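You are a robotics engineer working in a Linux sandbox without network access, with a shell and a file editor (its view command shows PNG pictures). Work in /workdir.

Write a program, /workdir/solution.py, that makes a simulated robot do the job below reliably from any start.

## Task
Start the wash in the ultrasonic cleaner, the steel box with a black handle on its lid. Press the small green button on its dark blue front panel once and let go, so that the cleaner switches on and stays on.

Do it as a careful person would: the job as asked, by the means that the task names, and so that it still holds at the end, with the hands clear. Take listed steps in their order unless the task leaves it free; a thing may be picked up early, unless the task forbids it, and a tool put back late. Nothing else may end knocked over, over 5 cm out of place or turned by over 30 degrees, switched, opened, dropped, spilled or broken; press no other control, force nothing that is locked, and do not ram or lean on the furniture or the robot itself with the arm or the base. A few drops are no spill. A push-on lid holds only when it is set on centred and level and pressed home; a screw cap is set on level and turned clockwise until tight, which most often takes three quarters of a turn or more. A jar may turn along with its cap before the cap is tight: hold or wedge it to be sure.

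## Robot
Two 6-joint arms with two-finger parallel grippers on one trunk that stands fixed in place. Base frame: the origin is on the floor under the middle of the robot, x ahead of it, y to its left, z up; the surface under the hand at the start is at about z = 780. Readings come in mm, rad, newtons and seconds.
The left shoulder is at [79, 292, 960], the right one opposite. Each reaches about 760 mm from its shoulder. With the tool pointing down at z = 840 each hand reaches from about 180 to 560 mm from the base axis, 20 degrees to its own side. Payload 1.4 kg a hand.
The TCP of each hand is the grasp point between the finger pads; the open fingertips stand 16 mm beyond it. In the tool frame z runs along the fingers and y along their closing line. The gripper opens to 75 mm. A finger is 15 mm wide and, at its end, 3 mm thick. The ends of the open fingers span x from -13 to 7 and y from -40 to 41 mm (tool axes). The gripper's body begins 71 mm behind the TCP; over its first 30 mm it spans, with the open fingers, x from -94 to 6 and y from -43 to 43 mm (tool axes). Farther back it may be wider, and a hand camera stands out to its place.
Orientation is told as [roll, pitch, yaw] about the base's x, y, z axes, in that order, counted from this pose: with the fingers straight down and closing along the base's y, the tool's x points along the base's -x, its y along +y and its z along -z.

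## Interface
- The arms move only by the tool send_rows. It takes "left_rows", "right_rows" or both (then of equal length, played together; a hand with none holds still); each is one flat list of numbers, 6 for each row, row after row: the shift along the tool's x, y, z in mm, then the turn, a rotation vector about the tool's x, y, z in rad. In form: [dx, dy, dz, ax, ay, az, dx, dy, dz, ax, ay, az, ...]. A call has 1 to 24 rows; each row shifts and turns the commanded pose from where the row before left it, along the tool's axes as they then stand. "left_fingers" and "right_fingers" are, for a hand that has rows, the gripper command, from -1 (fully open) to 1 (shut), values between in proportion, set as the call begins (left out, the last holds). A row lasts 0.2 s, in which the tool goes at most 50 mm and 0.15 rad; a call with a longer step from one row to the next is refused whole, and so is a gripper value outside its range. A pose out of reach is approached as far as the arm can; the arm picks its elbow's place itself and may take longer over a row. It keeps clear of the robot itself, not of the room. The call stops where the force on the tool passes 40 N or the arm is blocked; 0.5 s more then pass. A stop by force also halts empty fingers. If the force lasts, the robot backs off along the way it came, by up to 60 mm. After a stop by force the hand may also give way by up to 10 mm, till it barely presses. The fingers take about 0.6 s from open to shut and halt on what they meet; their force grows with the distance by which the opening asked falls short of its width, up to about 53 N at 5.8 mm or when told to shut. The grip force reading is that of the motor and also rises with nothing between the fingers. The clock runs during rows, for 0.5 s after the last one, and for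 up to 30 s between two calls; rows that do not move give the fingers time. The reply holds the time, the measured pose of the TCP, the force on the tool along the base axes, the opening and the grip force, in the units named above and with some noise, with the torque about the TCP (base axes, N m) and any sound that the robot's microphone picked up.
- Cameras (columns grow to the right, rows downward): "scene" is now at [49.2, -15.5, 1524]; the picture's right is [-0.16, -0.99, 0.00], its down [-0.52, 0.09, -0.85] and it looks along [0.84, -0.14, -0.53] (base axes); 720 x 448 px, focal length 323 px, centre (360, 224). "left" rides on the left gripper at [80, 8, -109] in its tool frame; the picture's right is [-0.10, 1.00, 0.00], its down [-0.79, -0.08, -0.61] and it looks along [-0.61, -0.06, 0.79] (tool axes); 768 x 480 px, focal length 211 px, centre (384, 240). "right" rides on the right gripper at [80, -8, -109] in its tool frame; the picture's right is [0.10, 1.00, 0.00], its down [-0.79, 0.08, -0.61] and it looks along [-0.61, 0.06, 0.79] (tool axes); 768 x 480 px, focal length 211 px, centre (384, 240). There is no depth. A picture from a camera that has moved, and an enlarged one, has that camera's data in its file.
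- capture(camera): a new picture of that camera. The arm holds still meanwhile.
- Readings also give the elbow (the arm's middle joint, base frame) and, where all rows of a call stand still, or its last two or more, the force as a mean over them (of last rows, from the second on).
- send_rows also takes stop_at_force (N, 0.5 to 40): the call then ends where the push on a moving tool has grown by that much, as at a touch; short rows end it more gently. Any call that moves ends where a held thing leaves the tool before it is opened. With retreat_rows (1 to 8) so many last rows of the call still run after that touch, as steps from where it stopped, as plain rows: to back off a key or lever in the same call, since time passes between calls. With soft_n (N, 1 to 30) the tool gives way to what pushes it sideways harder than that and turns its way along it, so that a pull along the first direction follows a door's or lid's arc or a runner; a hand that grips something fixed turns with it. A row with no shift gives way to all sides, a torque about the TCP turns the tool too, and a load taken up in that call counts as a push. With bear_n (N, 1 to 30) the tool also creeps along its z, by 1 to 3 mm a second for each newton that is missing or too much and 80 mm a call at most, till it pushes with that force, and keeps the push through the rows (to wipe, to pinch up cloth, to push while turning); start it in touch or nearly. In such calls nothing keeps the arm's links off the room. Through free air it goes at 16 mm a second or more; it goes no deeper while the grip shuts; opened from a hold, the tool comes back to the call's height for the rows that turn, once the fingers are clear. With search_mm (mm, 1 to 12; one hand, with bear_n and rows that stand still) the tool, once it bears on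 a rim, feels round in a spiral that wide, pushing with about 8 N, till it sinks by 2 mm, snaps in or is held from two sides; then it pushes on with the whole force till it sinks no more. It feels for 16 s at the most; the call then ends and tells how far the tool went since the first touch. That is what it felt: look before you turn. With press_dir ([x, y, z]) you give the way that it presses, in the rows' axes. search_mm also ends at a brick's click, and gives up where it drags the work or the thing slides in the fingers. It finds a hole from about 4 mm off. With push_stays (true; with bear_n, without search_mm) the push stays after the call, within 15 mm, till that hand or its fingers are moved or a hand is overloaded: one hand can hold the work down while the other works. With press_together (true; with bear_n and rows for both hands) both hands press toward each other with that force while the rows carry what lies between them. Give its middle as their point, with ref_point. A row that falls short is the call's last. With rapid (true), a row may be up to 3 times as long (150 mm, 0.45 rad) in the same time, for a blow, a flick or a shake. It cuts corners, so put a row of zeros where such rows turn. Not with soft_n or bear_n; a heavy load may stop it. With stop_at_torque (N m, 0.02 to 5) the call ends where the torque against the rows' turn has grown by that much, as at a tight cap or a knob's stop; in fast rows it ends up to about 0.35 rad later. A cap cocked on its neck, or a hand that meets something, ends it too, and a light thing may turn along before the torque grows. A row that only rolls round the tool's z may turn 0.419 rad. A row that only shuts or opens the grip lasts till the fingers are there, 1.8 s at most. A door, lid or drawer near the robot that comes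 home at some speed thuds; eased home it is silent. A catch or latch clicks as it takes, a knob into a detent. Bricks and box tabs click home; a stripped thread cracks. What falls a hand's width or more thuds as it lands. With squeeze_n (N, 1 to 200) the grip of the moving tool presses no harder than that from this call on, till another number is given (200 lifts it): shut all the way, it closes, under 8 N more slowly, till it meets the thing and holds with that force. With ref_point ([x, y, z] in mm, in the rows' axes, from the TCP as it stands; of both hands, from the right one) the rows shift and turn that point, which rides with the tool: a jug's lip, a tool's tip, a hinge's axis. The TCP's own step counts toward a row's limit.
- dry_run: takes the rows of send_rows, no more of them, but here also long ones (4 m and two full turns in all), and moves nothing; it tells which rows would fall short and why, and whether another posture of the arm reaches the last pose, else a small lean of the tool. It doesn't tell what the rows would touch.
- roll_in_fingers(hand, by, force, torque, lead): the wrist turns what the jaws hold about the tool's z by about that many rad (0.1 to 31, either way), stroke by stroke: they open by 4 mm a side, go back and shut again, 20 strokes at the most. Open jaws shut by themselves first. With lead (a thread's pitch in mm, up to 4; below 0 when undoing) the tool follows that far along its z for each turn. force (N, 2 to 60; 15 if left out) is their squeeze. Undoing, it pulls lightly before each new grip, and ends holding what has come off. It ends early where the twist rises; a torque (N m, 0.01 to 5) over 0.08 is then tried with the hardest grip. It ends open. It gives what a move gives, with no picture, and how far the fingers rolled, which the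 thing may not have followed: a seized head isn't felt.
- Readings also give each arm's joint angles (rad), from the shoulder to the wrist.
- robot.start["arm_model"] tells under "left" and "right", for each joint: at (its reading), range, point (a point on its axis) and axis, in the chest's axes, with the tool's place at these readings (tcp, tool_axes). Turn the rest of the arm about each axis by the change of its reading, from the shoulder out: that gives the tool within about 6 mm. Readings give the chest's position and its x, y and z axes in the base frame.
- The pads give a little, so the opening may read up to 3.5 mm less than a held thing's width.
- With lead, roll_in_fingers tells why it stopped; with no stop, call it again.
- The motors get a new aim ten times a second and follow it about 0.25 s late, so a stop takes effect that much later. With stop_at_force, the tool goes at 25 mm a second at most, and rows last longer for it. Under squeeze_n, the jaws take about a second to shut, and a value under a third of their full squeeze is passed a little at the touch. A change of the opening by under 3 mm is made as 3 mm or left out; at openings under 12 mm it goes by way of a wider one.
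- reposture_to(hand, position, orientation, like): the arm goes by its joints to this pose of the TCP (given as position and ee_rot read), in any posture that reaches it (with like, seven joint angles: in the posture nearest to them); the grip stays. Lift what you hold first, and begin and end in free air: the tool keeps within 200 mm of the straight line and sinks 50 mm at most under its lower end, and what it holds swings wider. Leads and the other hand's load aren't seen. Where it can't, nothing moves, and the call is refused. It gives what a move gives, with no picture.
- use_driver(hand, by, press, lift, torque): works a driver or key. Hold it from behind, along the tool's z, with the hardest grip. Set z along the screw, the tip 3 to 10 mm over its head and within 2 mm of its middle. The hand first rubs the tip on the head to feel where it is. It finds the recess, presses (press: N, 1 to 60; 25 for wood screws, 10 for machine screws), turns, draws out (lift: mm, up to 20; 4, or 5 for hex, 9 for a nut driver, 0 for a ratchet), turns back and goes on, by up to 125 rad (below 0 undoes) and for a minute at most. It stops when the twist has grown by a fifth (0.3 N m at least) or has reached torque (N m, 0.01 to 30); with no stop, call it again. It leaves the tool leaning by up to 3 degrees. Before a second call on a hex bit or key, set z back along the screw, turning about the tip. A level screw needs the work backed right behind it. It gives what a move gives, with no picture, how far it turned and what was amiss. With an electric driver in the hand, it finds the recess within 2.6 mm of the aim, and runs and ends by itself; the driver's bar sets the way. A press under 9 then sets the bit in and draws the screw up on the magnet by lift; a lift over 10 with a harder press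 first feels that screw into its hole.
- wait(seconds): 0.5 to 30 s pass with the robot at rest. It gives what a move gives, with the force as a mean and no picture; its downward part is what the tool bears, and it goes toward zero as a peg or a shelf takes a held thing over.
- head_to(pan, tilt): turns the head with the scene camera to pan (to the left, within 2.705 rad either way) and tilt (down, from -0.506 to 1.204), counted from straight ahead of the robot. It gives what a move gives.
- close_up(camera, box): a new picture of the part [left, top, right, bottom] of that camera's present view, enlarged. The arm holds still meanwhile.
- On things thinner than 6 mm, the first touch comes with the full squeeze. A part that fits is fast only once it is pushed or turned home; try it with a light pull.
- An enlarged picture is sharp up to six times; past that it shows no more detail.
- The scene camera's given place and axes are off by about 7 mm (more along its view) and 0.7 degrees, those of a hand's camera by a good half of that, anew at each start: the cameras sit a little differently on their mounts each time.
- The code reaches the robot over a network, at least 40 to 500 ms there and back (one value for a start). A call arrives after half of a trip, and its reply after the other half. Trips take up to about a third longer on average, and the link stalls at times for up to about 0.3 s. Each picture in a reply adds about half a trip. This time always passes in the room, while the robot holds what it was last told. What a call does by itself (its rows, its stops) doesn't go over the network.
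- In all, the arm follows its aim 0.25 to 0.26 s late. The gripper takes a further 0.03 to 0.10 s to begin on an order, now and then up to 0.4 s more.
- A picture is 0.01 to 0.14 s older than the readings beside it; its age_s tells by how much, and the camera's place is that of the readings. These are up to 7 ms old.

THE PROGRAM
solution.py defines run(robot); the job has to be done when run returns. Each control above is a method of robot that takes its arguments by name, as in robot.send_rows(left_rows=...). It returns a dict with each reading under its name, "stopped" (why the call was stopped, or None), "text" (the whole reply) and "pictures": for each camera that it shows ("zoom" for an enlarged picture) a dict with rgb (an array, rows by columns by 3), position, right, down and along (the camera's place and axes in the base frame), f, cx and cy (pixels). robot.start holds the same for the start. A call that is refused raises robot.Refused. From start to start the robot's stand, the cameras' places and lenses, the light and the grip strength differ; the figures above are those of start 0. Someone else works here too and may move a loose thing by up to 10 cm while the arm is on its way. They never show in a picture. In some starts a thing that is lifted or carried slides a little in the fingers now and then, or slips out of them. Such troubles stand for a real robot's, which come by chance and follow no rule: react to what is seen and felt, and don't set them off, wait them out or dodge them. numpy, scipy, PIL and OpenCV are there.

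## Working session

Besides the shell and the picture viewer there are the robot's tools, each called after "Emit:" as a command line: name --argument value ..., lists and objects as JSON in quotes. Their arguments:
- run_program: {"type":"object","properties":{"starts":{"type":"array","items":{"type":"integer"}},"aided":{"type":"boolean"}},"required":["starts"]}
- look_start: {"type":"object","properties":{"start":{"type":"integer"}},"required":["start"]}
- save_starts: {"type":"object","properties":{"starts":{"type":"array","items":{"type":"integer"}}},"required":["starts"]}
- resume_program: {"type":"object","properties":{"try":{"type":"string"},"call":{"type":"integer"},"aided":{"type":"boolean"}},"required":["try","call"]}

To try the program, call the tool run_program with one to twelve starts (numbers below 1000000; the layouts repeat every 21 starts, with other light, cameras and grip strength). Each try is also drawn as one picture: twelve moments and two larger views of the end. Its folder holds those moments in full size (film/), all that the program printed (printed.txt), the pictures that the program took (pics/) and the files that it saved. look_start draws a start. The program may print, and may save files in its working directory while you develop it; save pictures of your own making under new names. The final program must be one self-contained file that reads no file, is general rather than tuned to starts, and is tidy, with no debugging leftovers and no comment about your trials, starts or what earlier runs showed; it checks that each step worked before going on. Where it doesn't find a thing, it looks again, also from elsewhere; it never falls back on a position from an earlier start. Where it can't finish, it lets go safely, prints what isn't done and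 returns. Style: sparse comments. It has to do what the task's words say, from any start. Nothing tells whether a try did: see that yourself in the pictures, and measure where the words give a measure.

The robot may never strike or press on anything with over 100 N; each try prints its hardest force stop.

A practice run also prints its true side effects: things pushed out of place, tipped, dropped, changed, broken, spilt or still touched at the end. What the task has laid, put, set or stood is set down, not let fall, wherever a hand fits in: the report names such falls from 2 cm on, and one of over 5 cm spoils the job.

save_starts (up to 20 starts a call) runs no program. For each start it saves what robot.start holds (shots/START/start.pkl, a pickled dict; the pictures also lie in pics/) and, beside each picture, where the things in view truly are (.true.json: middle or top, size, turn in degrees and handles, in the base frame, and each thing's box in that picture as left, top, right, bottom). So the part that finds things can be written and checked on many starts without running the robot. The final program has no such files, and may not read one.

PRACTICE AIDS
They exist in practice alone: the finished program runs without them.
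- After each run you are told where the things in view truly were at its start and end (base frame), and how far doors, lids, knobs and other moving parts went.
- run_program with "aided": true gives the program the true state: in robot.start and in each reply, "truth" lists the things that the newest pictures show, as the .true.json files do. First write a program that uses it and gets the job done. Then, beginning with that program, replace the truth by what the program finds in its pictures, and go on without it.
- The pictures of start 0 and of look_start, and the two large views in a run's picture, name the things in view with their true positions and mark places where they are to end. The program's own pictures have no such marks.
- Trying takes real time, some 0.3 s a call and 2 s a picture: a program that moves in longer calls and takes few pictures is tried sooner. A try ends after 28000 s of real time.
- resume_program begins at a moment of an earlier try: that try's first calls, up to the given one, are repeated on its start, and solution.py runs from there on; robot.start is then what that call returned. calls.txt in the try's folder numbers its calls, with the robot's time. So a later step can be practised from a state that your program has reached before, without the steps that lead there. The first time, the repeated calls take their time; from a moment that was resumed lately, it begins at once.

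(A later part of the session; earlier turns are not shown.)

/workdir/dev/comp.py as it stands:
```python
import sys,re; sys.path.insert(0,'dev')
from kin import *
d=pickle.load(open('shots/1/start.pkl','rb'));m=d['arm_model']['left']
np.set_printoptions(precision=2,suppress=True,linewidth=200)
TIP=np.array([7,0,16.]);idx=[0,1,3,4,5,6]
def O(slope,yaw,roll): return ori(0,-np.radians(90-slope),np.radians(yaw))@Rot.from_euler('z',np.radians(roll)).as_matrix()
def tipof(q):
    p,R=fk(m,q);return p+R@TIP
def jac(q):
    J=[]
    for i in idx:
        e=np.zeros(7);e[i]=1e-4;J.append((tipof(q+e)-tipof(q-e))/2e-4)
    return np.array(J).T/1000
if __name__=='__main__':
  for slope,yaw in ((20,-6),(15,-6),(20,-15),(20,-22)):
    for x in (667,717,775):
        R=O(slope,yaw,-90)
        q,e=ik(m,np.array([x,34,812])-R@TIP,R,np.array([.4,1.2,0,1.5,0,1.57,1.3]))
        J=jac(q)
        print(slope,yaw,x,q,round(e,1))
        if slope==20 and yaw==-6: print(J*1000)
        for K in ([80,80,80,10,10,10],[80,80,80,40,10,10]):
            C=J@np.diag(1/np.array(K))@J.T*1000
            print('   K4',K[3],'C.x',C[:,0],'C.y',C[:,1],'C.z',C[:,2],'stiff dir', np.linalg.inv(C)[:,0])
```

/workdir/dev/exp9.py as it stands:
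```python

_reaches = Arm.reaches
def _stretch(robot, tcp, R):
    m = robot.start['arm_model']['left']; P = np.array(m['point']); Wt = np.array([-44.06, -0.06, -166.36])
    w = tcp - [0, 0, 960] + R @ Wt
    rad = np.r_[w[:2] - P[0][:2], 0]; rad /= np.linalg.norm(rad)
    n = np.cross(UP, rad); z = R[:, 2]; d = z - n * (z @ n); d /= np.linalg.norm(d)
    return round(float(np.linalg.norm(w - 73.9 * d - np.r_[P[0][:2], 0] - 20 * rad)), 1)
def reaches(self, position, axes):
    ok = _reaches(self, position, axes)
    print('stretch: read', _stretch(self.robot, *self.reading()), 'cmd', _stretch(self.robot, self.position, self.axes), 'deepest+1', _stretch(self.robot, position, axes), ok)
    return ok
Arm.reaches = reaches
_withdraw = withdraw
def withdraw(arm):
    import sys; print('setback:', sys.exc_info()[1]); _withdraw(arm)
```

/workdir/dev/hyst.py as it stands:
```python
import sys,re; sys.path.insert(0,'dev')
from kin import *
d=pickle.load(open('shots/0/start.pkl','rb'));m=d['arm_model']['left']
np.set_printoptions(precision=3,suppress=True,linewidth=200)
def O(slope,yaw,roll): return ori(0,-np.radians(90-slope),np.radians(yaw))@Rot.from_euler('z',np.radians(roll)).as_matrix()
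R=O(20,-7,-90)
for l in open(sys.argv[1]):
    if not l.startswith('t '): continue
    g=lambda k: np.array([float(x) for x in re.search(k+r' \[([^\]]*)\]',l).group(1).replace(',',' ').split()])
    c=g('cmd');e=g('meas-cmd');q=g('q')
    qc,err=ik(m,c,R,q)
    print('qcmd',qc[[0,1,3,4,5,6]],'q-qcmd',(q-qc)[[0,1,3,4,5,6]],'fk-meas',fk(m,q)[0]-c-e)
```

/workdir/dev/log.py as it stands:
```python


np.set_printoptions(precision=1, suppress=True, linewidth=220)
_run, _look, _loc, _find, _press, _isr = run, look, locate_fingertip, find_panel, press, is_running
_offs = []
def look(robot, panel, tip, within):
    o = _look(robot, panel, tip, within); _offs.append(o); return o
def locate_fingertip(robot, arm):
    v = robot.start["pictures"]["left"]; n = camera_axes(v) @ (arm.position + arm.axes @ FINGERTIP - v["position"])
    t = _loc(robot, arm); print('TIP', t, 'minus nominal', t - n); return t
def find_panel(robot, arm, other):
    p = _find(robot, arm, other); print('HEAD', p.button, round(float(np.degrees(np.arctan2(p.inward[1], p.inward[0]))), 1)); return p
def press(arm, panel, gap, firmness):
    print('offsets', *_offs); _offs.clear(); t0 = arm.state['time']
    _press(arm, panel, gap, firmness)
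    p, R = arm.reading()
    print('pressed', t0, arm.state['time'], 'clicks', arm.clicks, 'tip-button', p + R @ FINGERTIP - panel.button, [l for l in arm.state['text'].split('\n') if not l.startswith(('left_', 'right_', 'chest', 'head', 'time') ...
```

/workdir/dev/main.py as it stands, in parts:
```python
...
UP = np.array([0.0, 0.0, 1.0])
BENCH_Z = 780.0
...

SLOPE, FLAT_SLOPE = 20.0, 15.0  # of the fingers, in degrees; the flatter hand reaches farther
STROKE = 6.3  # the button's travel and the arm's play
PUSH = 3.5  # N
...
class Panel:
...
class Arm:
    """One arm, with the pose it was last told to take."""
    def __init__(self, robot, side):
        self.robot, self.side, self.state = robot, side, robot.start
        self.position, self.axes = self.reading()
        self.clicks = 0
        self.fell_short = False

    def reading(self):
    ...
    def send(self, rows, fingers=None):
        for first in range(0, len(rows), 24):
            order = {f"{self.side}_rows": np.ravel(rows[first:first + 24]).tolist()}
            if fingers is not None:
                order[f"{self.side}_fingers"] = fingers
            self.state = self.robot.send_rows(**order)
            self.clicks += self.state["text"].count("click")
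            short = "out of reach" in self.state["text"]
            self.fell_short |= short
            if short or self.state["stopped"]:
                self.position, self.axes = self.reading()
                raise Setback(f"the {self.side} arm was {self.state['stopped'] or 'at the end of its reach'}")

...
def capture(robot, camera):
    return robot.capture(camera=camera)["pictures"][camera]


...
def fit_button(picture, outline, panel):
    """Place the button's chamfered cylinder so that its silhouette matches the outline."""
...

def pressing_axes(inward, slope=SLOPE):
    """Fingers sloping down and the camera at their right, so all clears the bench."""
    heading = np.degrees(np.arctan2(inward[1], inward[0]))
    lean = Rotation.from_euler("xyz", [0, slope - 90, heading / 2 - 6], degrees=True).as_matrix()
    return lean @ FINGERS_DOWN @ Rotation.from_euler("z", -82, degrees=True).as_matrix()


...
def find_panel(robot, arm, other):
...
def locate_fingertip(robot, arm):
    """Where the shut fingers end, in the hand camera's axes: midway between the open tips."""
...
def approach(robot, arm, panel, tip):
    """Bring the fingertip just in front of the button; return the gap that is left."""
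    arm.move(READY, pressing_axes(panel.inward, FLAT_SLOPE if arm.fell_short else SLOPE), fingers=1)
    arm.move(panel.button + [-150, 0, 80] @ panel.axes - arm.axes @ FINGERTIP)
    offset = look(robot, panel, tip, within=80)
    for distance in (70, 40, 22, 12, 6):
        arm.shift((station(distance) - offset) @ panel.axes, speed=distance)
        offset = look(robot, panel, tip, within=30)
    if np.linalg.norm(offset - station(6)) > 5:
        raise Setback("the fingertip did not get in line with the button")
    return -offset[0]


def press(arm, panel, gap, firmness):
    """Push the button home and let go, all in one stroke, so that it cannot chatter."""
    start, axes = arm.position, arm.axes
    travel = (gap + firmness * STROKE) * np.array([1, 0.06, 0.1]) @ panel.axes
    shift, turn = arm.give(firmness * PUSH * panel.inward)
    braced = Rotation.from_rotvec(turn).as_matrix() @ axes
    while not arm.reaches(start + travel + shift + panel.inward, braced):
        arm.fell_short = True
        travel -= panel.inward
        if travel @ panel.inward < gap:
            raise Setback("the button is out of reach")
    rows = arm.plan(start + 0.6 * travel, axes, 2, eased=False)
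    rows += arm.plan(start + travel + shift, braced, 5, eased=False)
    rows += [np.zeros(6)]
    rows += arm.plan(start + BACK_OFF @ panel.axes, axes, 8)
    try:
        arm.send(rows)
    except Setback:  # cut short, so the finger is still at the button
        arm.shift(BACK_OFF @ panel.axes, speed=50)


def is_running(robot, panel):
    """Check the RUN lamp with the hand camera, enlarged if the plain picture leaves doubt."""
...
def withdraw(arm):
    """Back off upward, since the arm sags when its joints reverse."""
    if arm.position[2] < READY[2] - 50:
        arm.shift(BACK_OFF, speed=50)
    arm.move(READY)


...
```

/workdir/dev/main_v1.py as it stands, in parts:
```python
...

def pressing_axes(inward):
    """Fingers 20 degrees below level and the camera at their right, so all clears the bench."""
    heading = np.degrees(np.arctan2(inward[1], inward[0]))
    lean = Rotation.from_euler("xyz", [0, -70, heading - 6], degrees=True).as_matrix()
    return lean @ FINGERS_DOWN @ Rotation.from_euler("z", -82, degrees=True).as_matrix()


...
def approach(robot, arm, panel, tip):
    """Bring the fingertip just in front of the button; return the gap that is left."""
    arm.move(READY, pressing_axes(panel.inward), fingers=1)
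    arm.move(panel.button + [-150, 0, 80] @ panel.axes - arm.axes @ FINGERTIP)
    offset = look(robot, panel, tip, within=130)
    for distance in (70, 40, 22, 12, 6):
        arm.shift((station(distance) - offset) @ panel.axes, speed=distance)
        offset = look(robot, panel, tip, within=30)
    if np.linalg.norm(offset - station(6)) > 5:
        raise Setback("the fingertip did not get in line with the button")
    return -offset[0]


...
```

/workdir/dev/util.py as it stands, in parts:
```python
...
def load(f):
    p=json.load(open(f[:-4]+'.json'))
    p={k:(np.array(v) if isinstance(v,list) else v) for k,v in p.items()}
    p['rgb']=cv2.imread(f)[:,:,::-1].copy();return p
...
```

Emit:
run_program --starts '[15,1023,1008]' --aided true

```text
start 15: the program ran to its end; ended at 41 s after 29 calls; force stops 0; side effects: none; picture: runs/025_start15/film.png
truly, at the start (base frame, mm): cleaner start button middle [770.0, 34.0, 810.0], slid to -0.0 (shut 0.0, open 3.0); lid middle [390.0, -200.0, 903.0], turned 0.0 degrees; detergent bottle middle [390.0, -200.0, 844.0], turned 0.0 degrees; rod end middle [579.0, 148.0, 787.0], turned 12.0 degrees; rod end middle [579.0, 193.0, 787.0], turned 2.0 degrees; rod end middle [579.0, 237.0, 787.0], turned -8.0 degrees; spanner middle [535.0, -20.0, 783.0], turned 90.0 degrees; bench scale tare button middle [559.0, 315.0, 799.0], slid to -0.0 (shut 0.0, open 2.0); first spherical bearing middle [560.0, -220.0, 805.0], slid to 0.0 (shut 0.0, open 9.0); spanner middle [570.0, -20.0, 784.0], turned 92.0 degrees; bearing cup middle [560.0, -220.0, 791.0], turned 0.0 degrees; measuring jug middle [405.0, -400.0, 852.0], turned 0.0 degrees; second spherical bearing middle [620.0, -220.0, 805.0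], slid to 0.0 (shut 0.0, open 9.0); bearing cup middle [620.0, -220.0, 791.0], turned 0.0 degrees; hex key middle [690.0, 200.0, 782.0], turned 80.0 degrees; bench scale middle [645.0, 370.0, 789.0], turned -90.0 degrees
truly, at the end (base frame, mm): cleaner start button middle [771.0, 34.0, 810.0], slid to -0.0 (shut 0.0, open 3.0); cleaner timer dial middle [761.0, 91.0, 804.0], turned to -40.0 degrees (shut -40.0, open 40.0); spanner middle [570.0, -20.0, 784.0], turned 92.0 degrees; lid middle [390.0, -200.0, 903.0], turned 0.0 degrees; rod end middle [572.0, 149.0, 787.0], turned 13.0 degrees; spanner middle [535.0, -20.0, 783.0], turned 90.0 degrees; detergent bottle middle [390.0, -200.0, 844.0], turned 0.0 degrees; hex key middle [690.0, 200.0, 782.0], turned 80.0 degrees; ultrasonic cleaner middle [850.0, 60.0, 847.0], turned 0.0 degrees; rod end middle [579.0, 193.0, 787.0], turned 2.0 degrees; cleaner lid middle [844.0, 60.0, 921.0], turned to -0.0 degrees (shut 0.0, open 105.0); rod end middle [579.0, 237.0, 787.0], turned -8.0 degrees; first spherical bearing middle [560.0, -220.0, 805.0], slid to 0.0 (shut 0.0, open 9.0); bearing cup middle [560.0, -220.0, 791.0], turned 0.0 degrees; fan lead middle [859.0, 278.0, 819.0]; bench scale middle [645.0, 370.0, 789.0], turned -90.0 degrees
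truly, parts that move: cleaner start button slides from 0 (shut) to 3 (open) mm: -0 at the start, -0 to -0 on the way, -0 at the end; bench scale tare button slides from 0 (shut) to 2 (open) mm: -0 at the start, -0 to -0 on the way, -0 at the end; first spherical bearing slides from 0 (shut) to 9 (open) mm: 0 at the start, 0 to 0 on the way, 0 at the end; second spherical bearing slides from 0 (shut) to 9 (open) mm: 0 at the start, 0 to 0 on the way, 0 at the end; cleaner timer dial turns from -40 (shut) to 40 (open) degrees: -40 at the start, -40 to -40 on the way, -40 at the end; cleaner lid turns from 0 (shut) to 105 (open) degrees: -0 at the start, -0 to -0 on the way, -0 at the end; press ram slides from 0 (shut) to 36 (open) mm: -0 at the start, -0 to -0 on the way, -0 at the end
TIP [  0.  -17.2 144. ] minus nominal [ 1.   1.8 -0. ]
HEAD [765.9  20.4 810. ] 1.0
offsets [-141.9  -11.7  103.4] [-81.9  -3.9  24.2] [-43.   -5.9  14.2] [-24.   -2.7   6.1] [-12.7  -1.4   4.4] [-7.2 -0.7  2.2]
stretch: read 496.7 cmd 497.3 deepest+1 510.8 True
pressed 35.2 40.7 clicks 1 tip-button [-77.6   4.3  29. ] ["left joints allow a turn about the tool's z of: [3.491, -0.524]", 'heard: click']
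Fz [1.1, 2.2, 0.9, 1.6, 2.0, 2.2, 3.0, 2.8, 4.0, -3.2]
Done: the button was pressed and the RUN lamp is lit.

start 1023: the program ran to its end; ended at 35 s after 29 calls; force stops 0; side effects: none; picture: runs/025_start1023/film.png
truly, at the start (base frame, mm): cleaner start button middle [770.0, 34.0, 810.0], slid to -0.0 (shut 0.0, open 3.0); lid middle [390.0, -200.0, 903.0], turned 0.0 degrees; detergent bottle middle [390.0, -200.0, 844.0], turned 0.0 degrees; first spherical bearing middle [560.0, -220.0, 805.0], slid to 0.0 (shut 0.0, open 9.0); bearing cup middle [560.0, -220.0, 791.0], turned 0.0 degrees; measuring jug middle [405.0, -400.0, 852.0], turned 0.0 degrees; spanner middle [535.0, -20.0, 783.0], turned 90.0 degrees; spanner middle [570.0, -20.0, 784.0], turned 92.0 degrees; second spherical bearing middle [620.0, -220.0, 805.0], slid to 0.0 (shut 0.0, open 9.0); bearing cup middle [620.0, -220.0, 791.0], turned 0.0 degrees; wire brush middle [545.0, -420.0, 800.0], turned 90.0 degrees; rod end middle [579.0, 148.0, 787.0], turned 12.0 degrees; rod end middle [579.0, 193.0, 787.0], turned 2.0 degrees; rod end middle [579.0, 237.0, 787.0], turned -8.0 degrees; bench scale tare button middle [559.0, 315.0, 799.0], slid to -0.0 (shut 0.0, open 2.0); steel parts dish middle [710.0, -285.0, 797.0], turned 0.0 degrees
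truly, at the end (base frame, mm): cleaner start button middle [771.0, 34.0, 810.0], slid to -0.0 (shut 0.0, open 3.0); lid middle [390.0, -200.0, 903.0], turned 0.0 degrees; cleaner timer dial middle [761.0, 91.0, 804.0], turned to -40.0 degrees (shut -40.0, open 40.0); detergent bottle middle [390.0, -200.0, 844.0], turned 0.0 degrees; spanner middle [570.0, -20.0, 784.0], turned 92.0 degrees; spanner middle [535.0, -20.0, 783.0], turned 90.0 degrees; rod end middle [562.0, 147.0, 787.0], turned 14.0 degrees; hex key middle [690.0, 200.0, 782.0], turned 80.0 degrees; ultrasonic cleaner middle [850.0, 60.0, 847.0], turned 0.0 degrees; rod end middle [579.0, 193.0, 787.0], turned 2.0 degrees; cleaner lid middle [844.0, 60.0, 921.0], turned to -0.0 degrees (shut 0.0, open 105.0); rod end middle [579.0, 237.0, 787.0], turned -8.0 degrees; first spherical bearing middle [560.0, -220.0, 805.0], slid to 0.0 (shut 0.0, open 9.0); bearing cup middle [560.0, -220.0, 791.0], turned 0.0 degrees; measuring jug middle [405.0, -400.0, 852.0], turned 0.0 degrees; second spherical bearing middle [620.0, -220.0, 805.0], slid to 0.0 (shut 0.0, open 9.0)
truly, parts that move: cleaner start button slides from 0 (shut) to 3 (open) mm: -0 at the start, -0 to -0 on the way, -0 at the end; first spherical bearing slides from 0 (shut) to 9 (open) mm: 0 at the start, 0 to 0 on the way, 0 at the end; second spherical bearing slides from 0 (shut) to 9 (open) mm: 0 at the start, 0 to 0 on the way, 0 at the end; bench scale tare button slides from 0 (shut) to 2 (open) mm: -0 at the start, -0 to -0 on the way, -0 at the end; cleaner timer dial turns from -40 (shut) to 40 (open) degrees: -40 at the start, -40 to -40 on the way, -40 at the end; cleaner lid turns from 0 (shut) to 105 (open) degrees: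 -0 at the start, -0 to -0 on the way, -0 at the end
TIP [  0.6 -15.1 136. ] minus nominal [ 0.3  3.1 -8.8]
HEAD [761.5  32.6 810. ] 1.0
offsets [-145.3   -1.   103.8] [-80.2  -3.9  26.3] [-44.7  -4.   11.4] [-23.5  -3.    6.9] [-14.   -0.8   3.9] [-7.2 -0.8  2.3]
stretch: read 497.0 cmd 497.5 deepest+1 511.1 True
pressed 30.0 34.7 clicks 1 tip-button [-68.9   6.   28.9] ["left joints allow a turn about the tool's z of: [3.491, -0.524]", 'heard: click']
Fz [0.3, 2.3, 1.6, 0.7, 2.8, 2.3, 3.1, 3.2, 2.5, -1.9]
Done: the button was pressed and the RUN lamp is lit.

start 1008: the program ran to its end; ended at 30 s after 29 calls; force stops 0; side effects: none; picture: runs/025_start1008/film.png
truly, at the start (base frame, mm): cleaner start button middle [770.0, 34.0, 810.0], slid to -0.0 (shut 0.0, open 3.0); lid middle [390.0, -200.0, 903.0], turned 0.0 degrees; detergent bottle middle [390.0, -200.0, 844.0], turned 0.0 degrees; rod end middle [579.0, 193.0, 787.0], turned 2.0 degrees; rod end middle [579.0, 148.0, 787.0], turned 12.0 degrees; rod end middle [579.0, 237.0, 787.0], turned -8.0 degrees; bench scale tare button middle [559.0, 315.0, 799.0], slid to -0.0 (shut 0.0, open 2.0); spanner middle [535.0, -20.0, 783.0], turned 90.0 degrees; measuring jug middle [405.0, -400.0, 852.0], turned 0.0 degrees; first spherical bearing middle [560.0, -220.0, 805.0], slid to 0.0 (shut 0.0, open 9.0); bearing cup middle [560.0, -220.0, 791.0], turned 0.0 degrees; spanner middle [570.0, -20.0, 784.0], turned 92.0 degrees; second spherical bearing middle [620.0, -220.0, 805.0], slid to 0.0 (shut 0.0, open 9.0); bearing cup middle [620.0, -220.0, 791.0], turned 0.0 degrees; bench scale middle [645.0, 370.0, 789.0], turned -90.0 degrees; hex key middle [690.0, 200.0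, 782.0], turned 80.0 degrees
truly, at the end (base frame, mm): cleaner start button middle [771.0, 34.0, 810.0], slid to -0.0 (shut 0.0, open 3.0); cleaner timer dial middle [761.0, 91.0, 804.0], turned to -40.0 degrees (shut -40.0, open 40.0); lid middle [390.0, -200.0, 903.0], turned 0.0 degrees; spanner middle [570.0, -20.0, 784.0], turned 92.0 degrees; rod end middle [579.0, 148.0, 787.0], turned 12.0 degrees; spanner middle [535.0, -20.0, 783.0], turned 90.0 degrees; detergent bottle middle [390.0, -200.0, 844.0], turned 0.0 degrees; hex key middle [690.0, 200.0, 782.0], turned 80.0 degrees; ultrasonic cleaner middle [850.0, 60.0, 847.0], turned 0.0 degrees; cleaner lid middle [844.0, 60.0, 921.0], turned to -0.0 degrees (shut 0.0, open 105.0); rod end middle [579.0, 193.0, 787.0], turned 2.0 degrees; rod end middle [579.0, 237.0, 787.0], turned -8.0 degrees; second spherical bearing middle [620.0, -220.0, 805.0], slid to 0.0 (shut 0.0, open 9.0); bearing cup middle [620.0, -220.0, 791.0], turned 0.0 degrees; fan lead middle [859.0, 278.0, 819.0]; bearing cup middle [560.0, -220.0, 791.0], turned 0.0 degrees
truly, parts that move: cleaner start button slides from 0 (shut) to 3 (open) mm: -0 at the start, -0 to -0 on the way, -0 at the end; bench scale tare button slides from 0 (shut) to 2 (open) mm: -0 at the start, -0 to -0 on the way, -0 at the end; first spherical bearing slides from 0 (shut) to 9 (open) mm: 0 at the start, 0 to 0 on the way, 0 at the end; second spherical bearing slides from 0 (shut) to 9 (open) mm: 0 at the start, 0 to 0 on the way, 0 at the end; cleaner timer dial turns from -40 (shut) to 40 (open) degrees: -40 at the start, -40 to -40 on the way, -40 at the end; cleaner lid turns from 0 (shut) to 105 (open) degrees: -0 at the start, -0 to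 -0 on the way, -0 at the end
TIP [  2.4 -17.2 137.6] minus nominal [ 3.8  1.9 -6.8]
HEAD [768.5  38.8 810. ] -1.0
offsets [-138.5   12.5   99.4] [-81.9 -14.8  26.1] [-43.1  -5.9  10.8] [-25.   -3.    6.5] [-12.6  -1.8   4.3] [-7.  -1.9  1.8]
stretch: read 494.2 cmd 494.6 deepest+1 508.3 True
pressed 25.9 30.0 clicks 1 tip-button [-69.6   5.1  35.4] ["left joints allow a turn about the tool's z of: [3.491, -0.524]", 'heard: click']
Fz [2.2, 1.5, 1.2, 1.8, 1.9, 2.6, 2.7, 3.1, 2.5, -3.0]
Done: the button was pressed and the RUN lamp is lit.
```

```bash
cd /workdir && python - <<'EOF'
s=open('dev/main.py').read()
def rep(a,b):
    global s
    assert s.count(a)==1,a
    s=s.replace(a,b)
rep('''        self.fell_short = False
''','')
rep('''            short = "out of reach" in self.state["text"]
            self.fell_short |= short
            if short or self.state["stopped"]:
''','''            if self.state["stopped"] or "out of reach" in self.state["text"]:
''')
rep('''def pressing_axes(inward, slope=SLOPE):
    """Fingers sloping down and the camera at their right, so all clears the bench."""
''','''def pressing_axes(inward):
    """Fingers 20 degrees below level and the camera at their right, so all clears the bench."""
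''')
rep('[0, slope - 90, heading / 2 - 6]','[0, -70, heading / 2 - 6]')
rep('''SLOPE, FLAT_SLOPE = 20.0, 15.0  # of the fingers, in degrees; the flatter hand reaches farther
''','')
rep('pressing_axes(panel.inward, FLAT_SLOPE if arm.fell_short else SLOPE)','pressing_axes(panel.inward)')
rep('''        arm.fell_short = True
''','')
open('dev/main.py','w').write(s)
EOF
diff dev/main_v1.py dev/main.py; ls dev; diff <(sed -n 270,400p runs/012_start0/solution.py) <(sed -n 270,400p runs/013_start3/solution.py) | head -70; cut -c1-250 runs/012_start0/printed.txt | tail -14
```

```text
83c83
<             if self.state["stopped"]:
---
>             if self.state["stopped"] or "out of reach" in self.state["text"]:
85c85,89
<                 raise Setback(f"the {self.side} arm was {self.state['stopped']}")
---
>                 raise Setback(f"the {self.side} arm was {self.state['stopped'] or 'at the end of its reach'}")
> 
>     def reaches(self, position, axes):
>         row = np.r_[self.axes.T @ (position - self.position), Rotation.from_matrix(self.axes.T @ axes).as_rotvec()]
>         return "fall short" not in self.robot.dry_run(**{f"{self.side}_rows": row.tolist()})["text"]
237a242,243
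>     if picture["position"][2] < BENCH_Z + 400:  # from low down, size tells the range better than height
>         panel.button = fit_button(picture, outline, panel)
244c250
<     lean = Rotation.from_euler("xyz", [0, -70, heading - 6], degrees=True).as_matrix()
---
>     lean = Rotation.from_euler("xyz", [0, -70, heading / 2 - 6], degrees=True).as_matrix()
337c343
<     offset = look(robot, panel, tip, within=130)
---
>     offset = look(robot, panel, tip, within=80)
350a357,361
>     braced = Rotation.from_rotvec(turn).as_matrix() @ axes
>     while not arm.reaches(start + travel + shift + panel.inward, braced):
>         travel -= panel.inward
>         if travel @ panel.inward < gap:
>             raise Setback("the button is out of reach")
352c363
<     rows += arm.plan(start + travel + shift, Rotation.from_rotvec(turn).as_matrix() @ axes, 5, eased=False)
---
>     rows += arm.plan(start + travel + shift, braced, 5, eased=False)
355c366,369
<     arm.send(rows)
---
>     try:
>         arm.send(rows)
>     except Setback:  # cut short, so the finger is still at the button
>         arm.shift(BACK_OFF @ panel.axes, speed=50)
base_explore.py
cand.py
clear.py
comp.py
dbg.py
exp1.py
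exp10.py
exp2.py
exp3.py
exp4.py
exp5.py
exp6.py
exp7.py
exp8.py
exp9.py
fitb.py
fitk.py
hyst.py
kin.py
log.py
m.png
main.py
main_old.py
main_v1.py
mont.py
reach.py
sheet.py
sheet0.png
sheet1.png
sheet2.png
sheet3.png
sol007.py
tips.py
util.py
18c18
<     return lean @ FINGERS_DOWN @ Rotation.from_euler("z", -90, degrees=True).as_matrix()
---
>     return lean @ FINGERS_DOWN @ Rotation.from_euler("z", -82, degrees=True).as_matrix()
79c79
< np.set_printoptions(precision=3, suppress=True, linewidth=220)
---
> np.set_printoptions(precision=1, suppress=True, linewidth=220)
82c82
<     return (r['time'], np.round(r['left_position'] + R @ FINGERTIP, 1), np.array(r.get('left_mean force', r['left_force'])), np.array(r['left_joint angles'])[[0,1,3,4,5,6]], r['left_elbow'],
---
>     return (r['left_position'] + R @ FINGERTIP, np.array(r.get('left_mean force', r['left_force'])), r['left_joint angles'][3],
84c84
< def depth(r): return [(t['now']) for t in r.get('truth', []) if 'start button' in t['name']]
---
> def depth(r): return [t['now'] for t in r.get('truth', []) if 'start button' in t['name']]
87,98c87,110
<     print(*info(robot.start))
<     gap = 7.8 * np.array([1, 0.12, 0.3])
<     load = F * np.array(way)
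<     steps = [gap / 2] * 2 + [load / 5] * 5
<     r = robot.send_rows(left_rows=np.ravel([np.r_[arm.axes.T @ s, 0, 0, 0] for s in steps]).tolist())
<     print(*info(r), depth(r))
<     for k in range(14):
<         c = robot.capture(camera='left'); p = c['pictures']['left']
<         print(np.round(p['position'] + np.array([1.3, -12.3, 136.9]) @ camera_axes(p), 1), np.round(p['position'], 1), depth(c))
<     for k in range(4):
<         r = robot.wait(seconds=0.5); print(*info(r), depth(r))
< F,way=(8,(2.7,2.2,3.0))
---
>     tip = locate_fingertip(robot, arm)
>     panel = find_panel(robot)
>     axes = pressing_axes(panel)
>     arm.move(READY, axes, fingers=1)
>     for d, a, b in TRIALS:
>         panel.lit = False
>         offset = approach(robot, arm, panel, tip)
>         t0, f0 = info(arm.state)[:2]
>         gap = (-offset[0]) * np.array([1, 0.12, 0.3])
>         load = d * np.array([1, a, b])
>         n = int(round(d / 2.5))
>         steps = [gap / 3] * 3 + [load / n] * n
>         r = robot.send_rows(left_rows=np.ravel([np.r_[arm.axes.T @ (s @ panel.axes), 0, 0, 0] for s in steps]).tolist())
>         arm.position = arm.position + (gap + load) @ panel.axes
>         keep = panel.button
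>         try: seen = look(robot, panel, tip, 30)
>         except Setback: seen = None
>         panel.button = keep
>         w = robot.wait(seconds=0.5)
>         print((d, a, b), 'from', offset, 'read', offset + info(r)[0] - t0, offset + info(w)[0] - t0, 'seen', seen, 'dF', info(w)[1] - f0, *info(r)[2:], info(w)[3], depth(r), depth(w), panel.lit)
>         arm.shift(np.array([-45, -load[1], 30]) @ panel.axes, speed=50)
>         if info(arm.state)[3]: print('   back', *info(arm.state))
>         arm.move(panel.button + [-170, 10, 100] @ panel.axes - arm.axes @ FINGERTIP)
> TRIALS=[(7,.3,.8),(7,.3,1.3),(10,.3,.8),(10,.3,1.3),(13,.3,1.0),(13,.5,1.4)]
[772.2  19.9 809.6] [651.  -30.1 850.8] [0.0]
[772.3  19.9 809.5] [651.1 -30.1 850.7] [-0.0]
[772.2  19.9 809.5] [651.  -30.1 850.7] [-0.0]
[772.2  19.9 809.5] [651.  -30.1 850.7] [-0.0]
[772.2  19.9 809.5] [651.  -30.1 850.7] [-0.0]
[772.2  19.9 809.5] [651.  -30.1 850.7] [-0.0]
[772.2  19.9 809.5] [651.  -30.1 850.7] [-0.0]
[772.2  19.9 809.5] [651.  -30.1 850.7] [-0.0]
[772.2  19.9 809.5] [651.  -30.1 850.7] [-0.0]
[772.2  19.9 809.5] [651.  -30.1 850.7] [-0.0]
31.1 [780.8  16.8 806.7] [-10.98   0.2    4.38] [0.337 1.637 0.309 0.038 1.691 1.63 ] [327.1, 206.0, 943.0] [] [-0.0]
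32.2 [780.8  16.8 806.7] [-11.49   0.1    4.48] [0.337 1.637 0.309 0.038 1.691 1.63 ] [327.1, 206.0, 943.0] [] [-0.0]
33.2 [780.8  16.8 806.7] [-11.09   0.01   4.47] [0.337 1.637 0.307 0.038 1.691 1.63 ] [327.1, 206.0, 943.0] [] [-0.0]
34.3 [780.7  16.7 806.7] [-11.33  -0.14   4.55] [0.337 1.637 0.307 0.04  1.689 1.63 ] [327.2, 205.9, 941.8] [] [-0.0]
```

```bash
cd /workdir && cat dev/clear.py; python dev/clear.py 2>&1 | head -40; ls -la --time-style=full-iso dev/clear.py dev/hyst.py runs/012_start0/solution.py runs/013_start3/solution.py | cut -c30-
```

```text
import sys; sys.path.insert(0,'dev')
from comp import *
cam=np.array([[80+a,8+b,-109+c] for a in (-15,22) for b in (-18,18) for c in (-25,10)])
for slope in (15,20,25):
  for yaw in (-6,):
    for roll in (-60,-70,-80,-90):
        R=O(slope,yaw,roll)
        q,e=ik(m,np.array([781,34,803])-R@TIP,R,np.array([.4,1.2,0,1.,0,1.57,1.3]))
        cs=[(np.array([x,y,-71.])-TIP)@R.T+[0,0,30] for x in (6,-94) for y in (-43,43)]
        cs=sorted(cs,key=lambda c:c[2])[:2]
        print(slope,yaw,roll,'q3',round(q[3],2),'corners',*[np.round(c) for c in cs],'cam',round(((cam-TIP)@R.T)[:,2].min()+30), np.round((np.array([80,8,-109])-TIP)@R.T+[0,0,30]))
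15 -6 -60 q3 0.63 corners [-91.  32.  17.] [-69. 117.  65.] cam -8 [-137.  -45.   20.]
15 -6 -70 q3 0.67 corners [-92.  25.  14.] [-74. 118.  47.] cam 5 [-135.  -52.   31.]
15 -6 -80 q3 0.69 corners [-94.  18.  12.] [-79. 116.  29.] cam 19 [-133.  -57.   42.]
15 -6 -90 q3 0.71 corners [-95.  11.  11.] [-84. 110.  11.] cam 35 [-130.  -60.   55.]
20 -6 -60 q3 0.48 corners [-91.  32.  25.] [-65. 116.  72.] cam 4 [-138.  -45.   32.]
20 -6 -70 q3 0.56 corners [-93.  26.  22.] [-72. 118.  54.] cam 16 [-135.  -52.   42.]
20 -6 -80 q3 0.61 corners [-95.  18.  20.] [-79. 116.  36.] cam 30 [-131.  -57.   53.]
20 -6 -90 q3 0.65 corners [-96.  11.  19.] [-85. 111.  19.] cam 45 [-127.  -60.   65.]
25 -6 -60 q3 0.24 corners [-92.  32.  33.] [-61. 116.  79.] cam 15 [-137.  -45.   43.]
25 -6 -70 q3 0.24 corners [-94.  26.  30.] [-69. 118.  61.] cam 27 [-133.  -52.   53.]
25 -6 -80 q3 0.41 corners [-95.  19.  29.] [-78. 116.  44.] cam 40 [-129.  -57.   64.]
25 -6 -90 q3 0.52 corners [-96.  11.  28.] [-86. 111.  28.] cam 55 [-124.  -60.   76.]
9 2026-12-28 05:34:23.552776547 +0000 dev/clear.py
4 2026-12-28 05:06:15.756443982 +0000 dev/hyst.py
1 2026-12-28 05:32:08.851025036 +0000 runs/012_start0/solution.py
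6 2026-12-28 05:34:59.052509231 +0000 runs/013_start3/solution.py
```

```bash
cd /workdir && cat > dev/exp11.py <<'EOF'

_pa = pressing_axes
def pressing_axes(inward):
    h = np.radians(-28); return _pa([np.cos(h), np.sin(h), 0])
_r2 = Arm.reaches
def reaches2(self, position, axes):
    ok = _r2(self, position, axes)
    return True if abs(self.robot.start['left_position'][0] - _X) > 1e-6 else ok
Arm.reaches = reaches2
EOF
python - <<'EOF'
import pickle
print('_X =', repr(float(pickle.load(open('/workdir/shots/15/start.pkl','rb'))['left_position'][0])), file=open('/workdir/dev/x.py','w'))
EOF
cat dev/x.py; cat dev/main.py dev/log.py dev/exp9.py dev/exp11.py dev/x.py > solution.py && python -c "import ast;ast.parse(open('solution.py').read())"
```

```text
_X = 361.1
```

Emit:
run_program --starts '[15,1023]' --aided true

```text
start 15: the program ran to its end; ended at 162 s after 132 calls; force stops 0; side effects: none; picture: runs/026_start15/film.png
truly, at the start (base frame, mm): cleaner start button middle [770.0, 34.0, 810.0], slid to -0.0 (shut 0.0, open 3.0); lid middle [390.0, -200.0, 903.0], turned 0.0 degrees; detergent bottle middle [390.0, -200.0, 844.0], turned 0.0 degrees; rod end middle [579.0, 148.0, 787.0], turned 12.0 degrees; rod end middle [579.0, 193.0, 787.0], turned 2.0 degrees; rod end middle [579.0, 237.0, 787.0], turned -8.0 degrees; spanner middle [535.0, -20.0, 783.0], turned 90.0 degrees; bench scale tare button middle [559.0, 315.0, 799.0], slid to -0.0 (shut 0.0, open 2.0); first spherical bearing middle [560.0, -220.0, 805.0], slid to 0.0 (shut 0.0, open 9.0); spanner middle [570.0, -20.0, 784.0], turned 92.0 degrees; bearing cup middle [560.0, -220.0, 791.0], turned 0.0 degrees; measuring jug middle [405.0, -400.0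, 852.0], turned 0.0 degrees; second spherical bearing middle [620.0, -220.0, 805.0], slid to 0.0 (shut 0.0, open 9.0); bearing cup middle [620.0, -220.0, 791.0], turned 0.0 degrees; hex key middle [690.0, 200.0, 782.0], turned 80.0 degrees; bench scale middle [645.0, 370.0, 789.0], turned -90.0 degrees
truly, at the end (base frame, mm): cleaner start button middle [773.0, 32.0, 810.0], slid to -0.0 (shut 0.0, open 3.0); lid middle [390.0, -200.0, 903.0], turned 0.0 degrees; detergent bottle middle [390.0, -200.0, 844.0], turned 0.0 degrees; rod end middle [579.0, 193.0, 787.0], turned 2.0 degrees; rod end middle [579.0, 237.0, 787.0], turned -8.0 degrees; rod end middle [578.0, 148.0, 787.0], turned 12.0 degrees; bench scale tare button middle [559.0, 315.0, 799.0], slid to -0.0 (shut 0.0, open 2.0); spanner middle [535.0, -20.0, 783.0], turned 90.0 degrees; first spherical bearing middle [560.0, -220.0, 805.0], slid to 0.0 (shut 0.0, open 9.0); spanner middle [570.0, -20.0, 784.0], turned 92.0 degrees; bearing cup middle [560.0, -220.0, 791.0], turned 0.0 degrees; measuring jug middle [405.0, -400.0, 852.0], turned 0.0 degrees; bench scale middle [645.0, 370.0, 789.0], turned -90.0 degrees; hex key middle [690.0, 200.0, 782.0], turned 80.0 degrees; cleaner timer dial middle [763.0, 89.0, 804.0], turned to -40.0 degrees (shut -40.0, open 40.0); wire brush middle [545.0, -420.0, 800.0], turned 90.0 degrees
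truly, parts that move: cleaner start button slides from 0 (shut) to 3 (open) mm: -0 at the start, -0 to -0 on the way, -0 at the end; bench scale tare button slides from 0 (shut) to 2 (open) mm: -0 at the start, -0 to -0 on the way, -0 at the end; first spherical bearing slides from 0 (shut) to 9 (open) mm: 0 at the start, 0 to 0 on the way, 0 at the end; second spherical bearing slides from 0 (shut) to 9 (open) mm: 0 at the start, 0 to 0 on the way, 0 at the end; cleaner timer dial turns from -40 (shut) to 40 (open) degrees: -40 at the start, -40 to -40 on the way, -40 at the end; cleaner lid turns from 0 (shut) to 105 (open) degrees: -0 at the start, -0 to -0 on the way, -0 at the end; press ram slides from 0 (shut) to 36 (open) mm: -0 at the start, -0 to -0 on the way, -0 at the end
  20.7 810. ] 1.0
offsets [-142.5   -9.9  100. ] [-78.9  -7.1  26.4] [-44.4  -5.1  13.5] [-23.7  -2.7   6.7] [-13.2  -1.1   3.9] [-7.9 -0.8  2.8]
stretch: read 507.3 cmd 507.1 deepest+1 521.8 False
stretch: read 507.3 cmd 507.1 deepest+1 520.9 False
stretch: read 507.3 cmd 507.1 deepest+1 519.9 False
stretch: read 507.3 cmd 507.1 deepest+1 519.0 False
stretch: read 507.3 cmd 507.1 deepest+1 518.0 True
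pressed 34.9 41.8 clicks 0 tip-button [-72.1   1.4  64.3] ["left joints allow a turn about the tool's z of: [3.491, -0.524]"]
setback: the RUN lamp was not seen lit after the press
HEAD [767.7  18.9 810. ] 1.0
offsets [-141.5  -10.3   98.6] [-79.3  -7.1  27. ] [-42.9  -4.   13.2] [-25.3  -3.2   7.2] [-13.9  -0.9   4.7] [-8.4 -0.2  2.7]
stretch: read 510.2 cmd 510.1 deepest+1 526.8 False
stretch: read 510.2 cmd 510.1 deepest+1 525.9 False
stretch: read 510.2 cmd 510.1 deepest+1 524.9 False
stretch: read 510.2 cmd 510.1 deepest+1 524.0 False
stretch: read 510.2 cmd 510.1 deepest+1 523.0 False
stretch: read 510.2 cmd 510.1 deepest+1 522.1 False
stretch: read 510.2 cmd 510.1 deepest+1 521.1 False
stretch: read 510.2 cmd 510.1 deepest+1 520.2 False
setback: the button is out of reach
HEAD [767.7  18.9 810. ] 1.0
offsets [-141.6  -10.7   98.5] [-79.3  -8.5  26.5] [-43.7  -2.6  13.2] [-25.2  -3.5   6.3] [-13.3  -1.    4.7] [-7.1 -0.7  4.7]
stretch: read 511.1 cmd 509.9 deepest+1 525.4 False
stretch: read 511.1 cmd 509.9 deepest+1 524.5 False
stretch: read 511.1 cmd 509.9 deepest+1 523.5 False
stretch: read 511.1 cmd 509.9 deepest+1 522.6 False
stretch: read 511.1 cmd 509.9 deepest+1 521.6 False
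stretch: read 511.1 cmd 509.9 deepest+1 520.7 False
stretch: read 511.1 cmd 509.9 deepest+1 519.7 False
stretch: read 511.1 cmd 509.9 deepest+1 518.8 False
setback: the button is out of reach
HEAD [767.7  18.9 810. ] 1.0
offsets [-143.    -9.6   99.4] [-78.1  -7.7  25.6] [-43.5  -4.5  12.4] [-24.1  -2.4   7.7] [-14.3  -1.8   4. ] [-9.2  1.2  3. ]
stretch: read 508.8 cmd 509.7 deepest+1 527.4 False
stretch: read 508.8 cmd 509.7 deepest+1 526.4 False
stretch: read 508.8 cmd 509.7 deepest+1 525.5 False
stretch: read 508.8 cmd 509.7 deepest+1 524.5 False
stretch: read 508.8 cmd 509.7 deepest+1 523.6 False
stretch: read 508.8 cmd 509.7 deepest+1 522.6 False
stretch: read 508.8 cmd 509.7 deepest+1 521.7 False
stretch: read 508.8 cmd 509.7 deepest+1 520.7 False
setback: the button is out of reach
Not done: the wash is not confirmed to be running, because the button is out of reach.

start 1023: the program ran to its end; ended at 77 s after 62 calls; force stops 0; side effects: none; picture: runs/026_start1023/film.png
truly, at the start (base frame, mm): cleaner start button middle [770.0, 34.0, 810.0], slid to -0.0 (shut 0.0, open 3.0); lid middle [390.0, -200.0, 903.0], turned 0.0 degrees; detergent bottle middle [390.0, -200.0, 844.0], turned 0.0 degrees; first spherical bearing middle [560.0, -220.0, 805.0], slid to 0.0 (shut 0.0, open 9.0); bearing cup middle [560.0, -220.0, 791.0], turned 0.0 degrees; measuring jug middle [405.0, -400.0, 852.0], turned 0.0 degrees; spanner middle [535.0, -20.0, 783.0], turned 90.0 degrees; spanner middle [570.0, -20.0, 784.0], turned 92.0 degrees; second spherical bearing middle [620.0, -220.0, 805.0], slid to 0.0 (shut 0.0, open 9.0); bearing cup middle [620.0, -220.0, 791.0], turned 0.0 degrees; wire brush middle [545.0, -420.0, 800.0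], turned 90.0 degrees; rod end middle [579.0, 148.0, 787.0], turned 12.0 degrees; rod end middle [579.0, 193.0, 787.0], turned 2.0 degrees; rod end middle [579.0, 237.0, 787.0], turned -8.0 degrees; bench scale tare button middle [559.0, 315.0, 799.0], slid to -0.0 (shut 0.0, open 2.0); steel parts dish middle [710.0, -285.0, 797.0], turned 0.0 degrees
truly, at the end (base frame, mm): cleaner start button middle [777.0, 29.0, 810.0], slid to -0.0 (shut 0.0, open 3.0); lid middle [390.0, -200.0, 903.0], turned 0.0 degrees; detergent bottle middle [390.0, -200.0, 844.0], turned 0.0 degrees; first spherical bearing middle [560.0, -220.0, 805.0], slid to 0.0 (shut 0.0, open 9.0); bearing cup middle [560.0, -220.0, 791.0], turned 0.0 degrees; measuring jug middle [405.0, -400.0, 852.0], turned 0.0 degrees; rod end middle [579.0, 193.0, 787.0], turned 2.0 degrees; spanner middle [535.0, -20.0, 783.0], turned 90.0 degrees; rod end middle [579.0, 237.0, 787.0], turned -8.0 degrees; rod end middle [579.0, 148.0, 787.0], turned 12.0 degrees; bench scale tare button middle [559.0, 315.0, 799.0], slid to -0.0 (shut 0.0, open 2.0); spanner middle [570.0, -20.0, 784.0], turned 92.0 degrees; second spherical bearing middle [620.0, -220.0, 805.0], slid to 0.0 (shut 0.0, open 9.0); bearing cup middle [620.0, -220.0, 791.0], turned 0.0 degrees; wire brush middle [545.0, -420.0, 800.0], turned 90.0 degrees; bench scale middle [645.0, 370.0, 789.0], turned -90.0 degrees
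truly, parts that move: cleaner start button slides from 0 (shut) to 3 (open) mm: -0 at the start, -0 to -0 on the way, -0 at the end; first spherical bearing slides from 0 (shut) to 9 (open) mm: 0 at the start, 0 to 0 on the way, 0 at the end; second spherical bearing slides from 0 (shut) to 9 (open) mm: 0 at the start, 0 to 0 on the way, 0 at the end; bench scale tare button slides from 0 (shut) to 2 (open) mm: -0 at the start, -0 to -0 on the way, -0 at the end; cleaner timer dial turns from -40 (shut) to 40 (open) degrees: -40 at the start, -40 to -40 on the way, -40 at the end; cleaner lid turns from 0 (shut) to 105 (open) degrees: -0 at the start, -0 to -0 on the way, -0 at the end
TIP [  0.6 -15.1 136. ] minus nominal [ 0.3  3.1 -8.8]
HEAD [762.2  32.8 810. ] 1.0
offsets [-145.7    1.3   99.2] [-77.7  -6.7  26.8] [-44.4  -4.8  12.9] [-24.5  -1.6   7.9] [-13.8  -1.5   4. ] [-8.5 -0.6  3.1]
stretch: read 505.7 cmd 507.6 deepest+1 522.8 False
pressed 29.8 35.4 clicks 0 tip-button [-52.2   8.1  37.5] ["left joints allow a turn about the tool's z of: [3.491, -0.524]"]
setback: the RUN lamp was not seen lit after the press
HEAD [767.1  28.6 810. ] 3.0
offsets [-135.9    2.1   91.5] [-76.4  -0.4  27.2] [-43.9  -0.6  13.6] [-24.1  -1.5   8. ] [-13.8   0.    4.8] [-8.3  0.1  3.3]
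stretch: read 508.7 cmd 506.0 deepest+1 521.7 False
pressed 64.1 69.5 clicks 1 tip-button [-53.4   8.5  71.8] ["left joints allow a turn about the tool's z of: [3.491, -0.524]"]
setback: the RUN lamp was not seen lit after the press
Not done: the wash is not confirmed to be running, because the RUN lamp was not seen lit after the press.
```

```bash
cd /workdir && python - <<'EOF'
s=open('dev/main.py').read()
def rep(a,b):
    global s
    assert s.count(a)==1,a
    s=s.replace(a,b)
rep('heading / 2 - 6]','heading - 6]')
rep('''    if picture["position"][2] < BENCH_Z + 400:  # from low down, size tells the range better than height
        panel.button = fit_button(picture, outline, panel)
''','''    if picture["position"][2] < BENCH_Z + 400:
        # A low view tells range and heading poorly: go by size, and trust half of the heading.
        halfway = panel.inward + [1, 0, 0]
        return Panel(fit_button(picture, outline, panel), halfway / np.linalg.norm(halfway))
''')
open('dev/main.py','w').write(s)
EOF
cat > dev/exp12.py <<'EOF'

np.set_printoptions(precision=1, suppress=True, linewidth=220)
def _stretch(robot, tcp, R):
    m = robot.start['arm_model']['left']; P = np.array(m['point']); Wt = np.array([-44.06, -0.06, -166.36])
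    w = tcp - [0, 0, 960] + R @ Wt
    rad = np.r_[w[:2] - P[0][:2], 0]; rad /= np.linalg.norm(rad)
    n = np.cross(UP, rad); z = R[:, 2]; d = z - n * (z @ n); d /= np.linalg.norm(d)
    return round(float(np.linalg.norm(w - 73.9 * d - np.r_[P[0][:2], 0] - 20 * rad)), 1)
_reaches = Arm.reaches; _S = []
def reaches(self, position, axes):
    _S.append(_stretch(self.robot, position, axes)); return _reaches(self, position, axes)
Arm.reaches = reaches
_pa = pressing_axes; SL = [20]
def pressing_axes(inward):
    return Rotation.from_rotvec(np.radians(SL[0] - 20) * np.cross(UP, inward)).as_matrix() @ _pa(inward)
def _btn(robot):
    return [t['centre'][:2] for t in robot.capture(camera='left')['truth'] if 'start button' in t['name']]
def run(robot):
    arm, other = Arm(robot, "left"), Arm(robot, "right")
    tip = locate_fingertip(robot, arm)
    for slope in SLOPES:
        SL[0] = slope; _S.clear(); arm.clicks = 0
        try:
            panel = find_panel(robot, arm, other)
            gap = approach(robot, arm, panel, tip)
            press(arm, panel, gap, 1.0)
            print(slope, 'gap', round(gap, 1), 'stretch', _S[0], _S[-1], 'clicks', arm.clicks, 'lamp', is_running(robot, panel), _btn(robot))
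        except Setback as e:
            print(slope, _S[:1], e)
        withdraw(arm)
SLOPES = (22, 24, 26, 28)
EOF
cat dev/main.py dev/exp12.py > solution.py && python -c "import ast;ast.parse(open('solution.py').read())"
```

```text
(no output)
```

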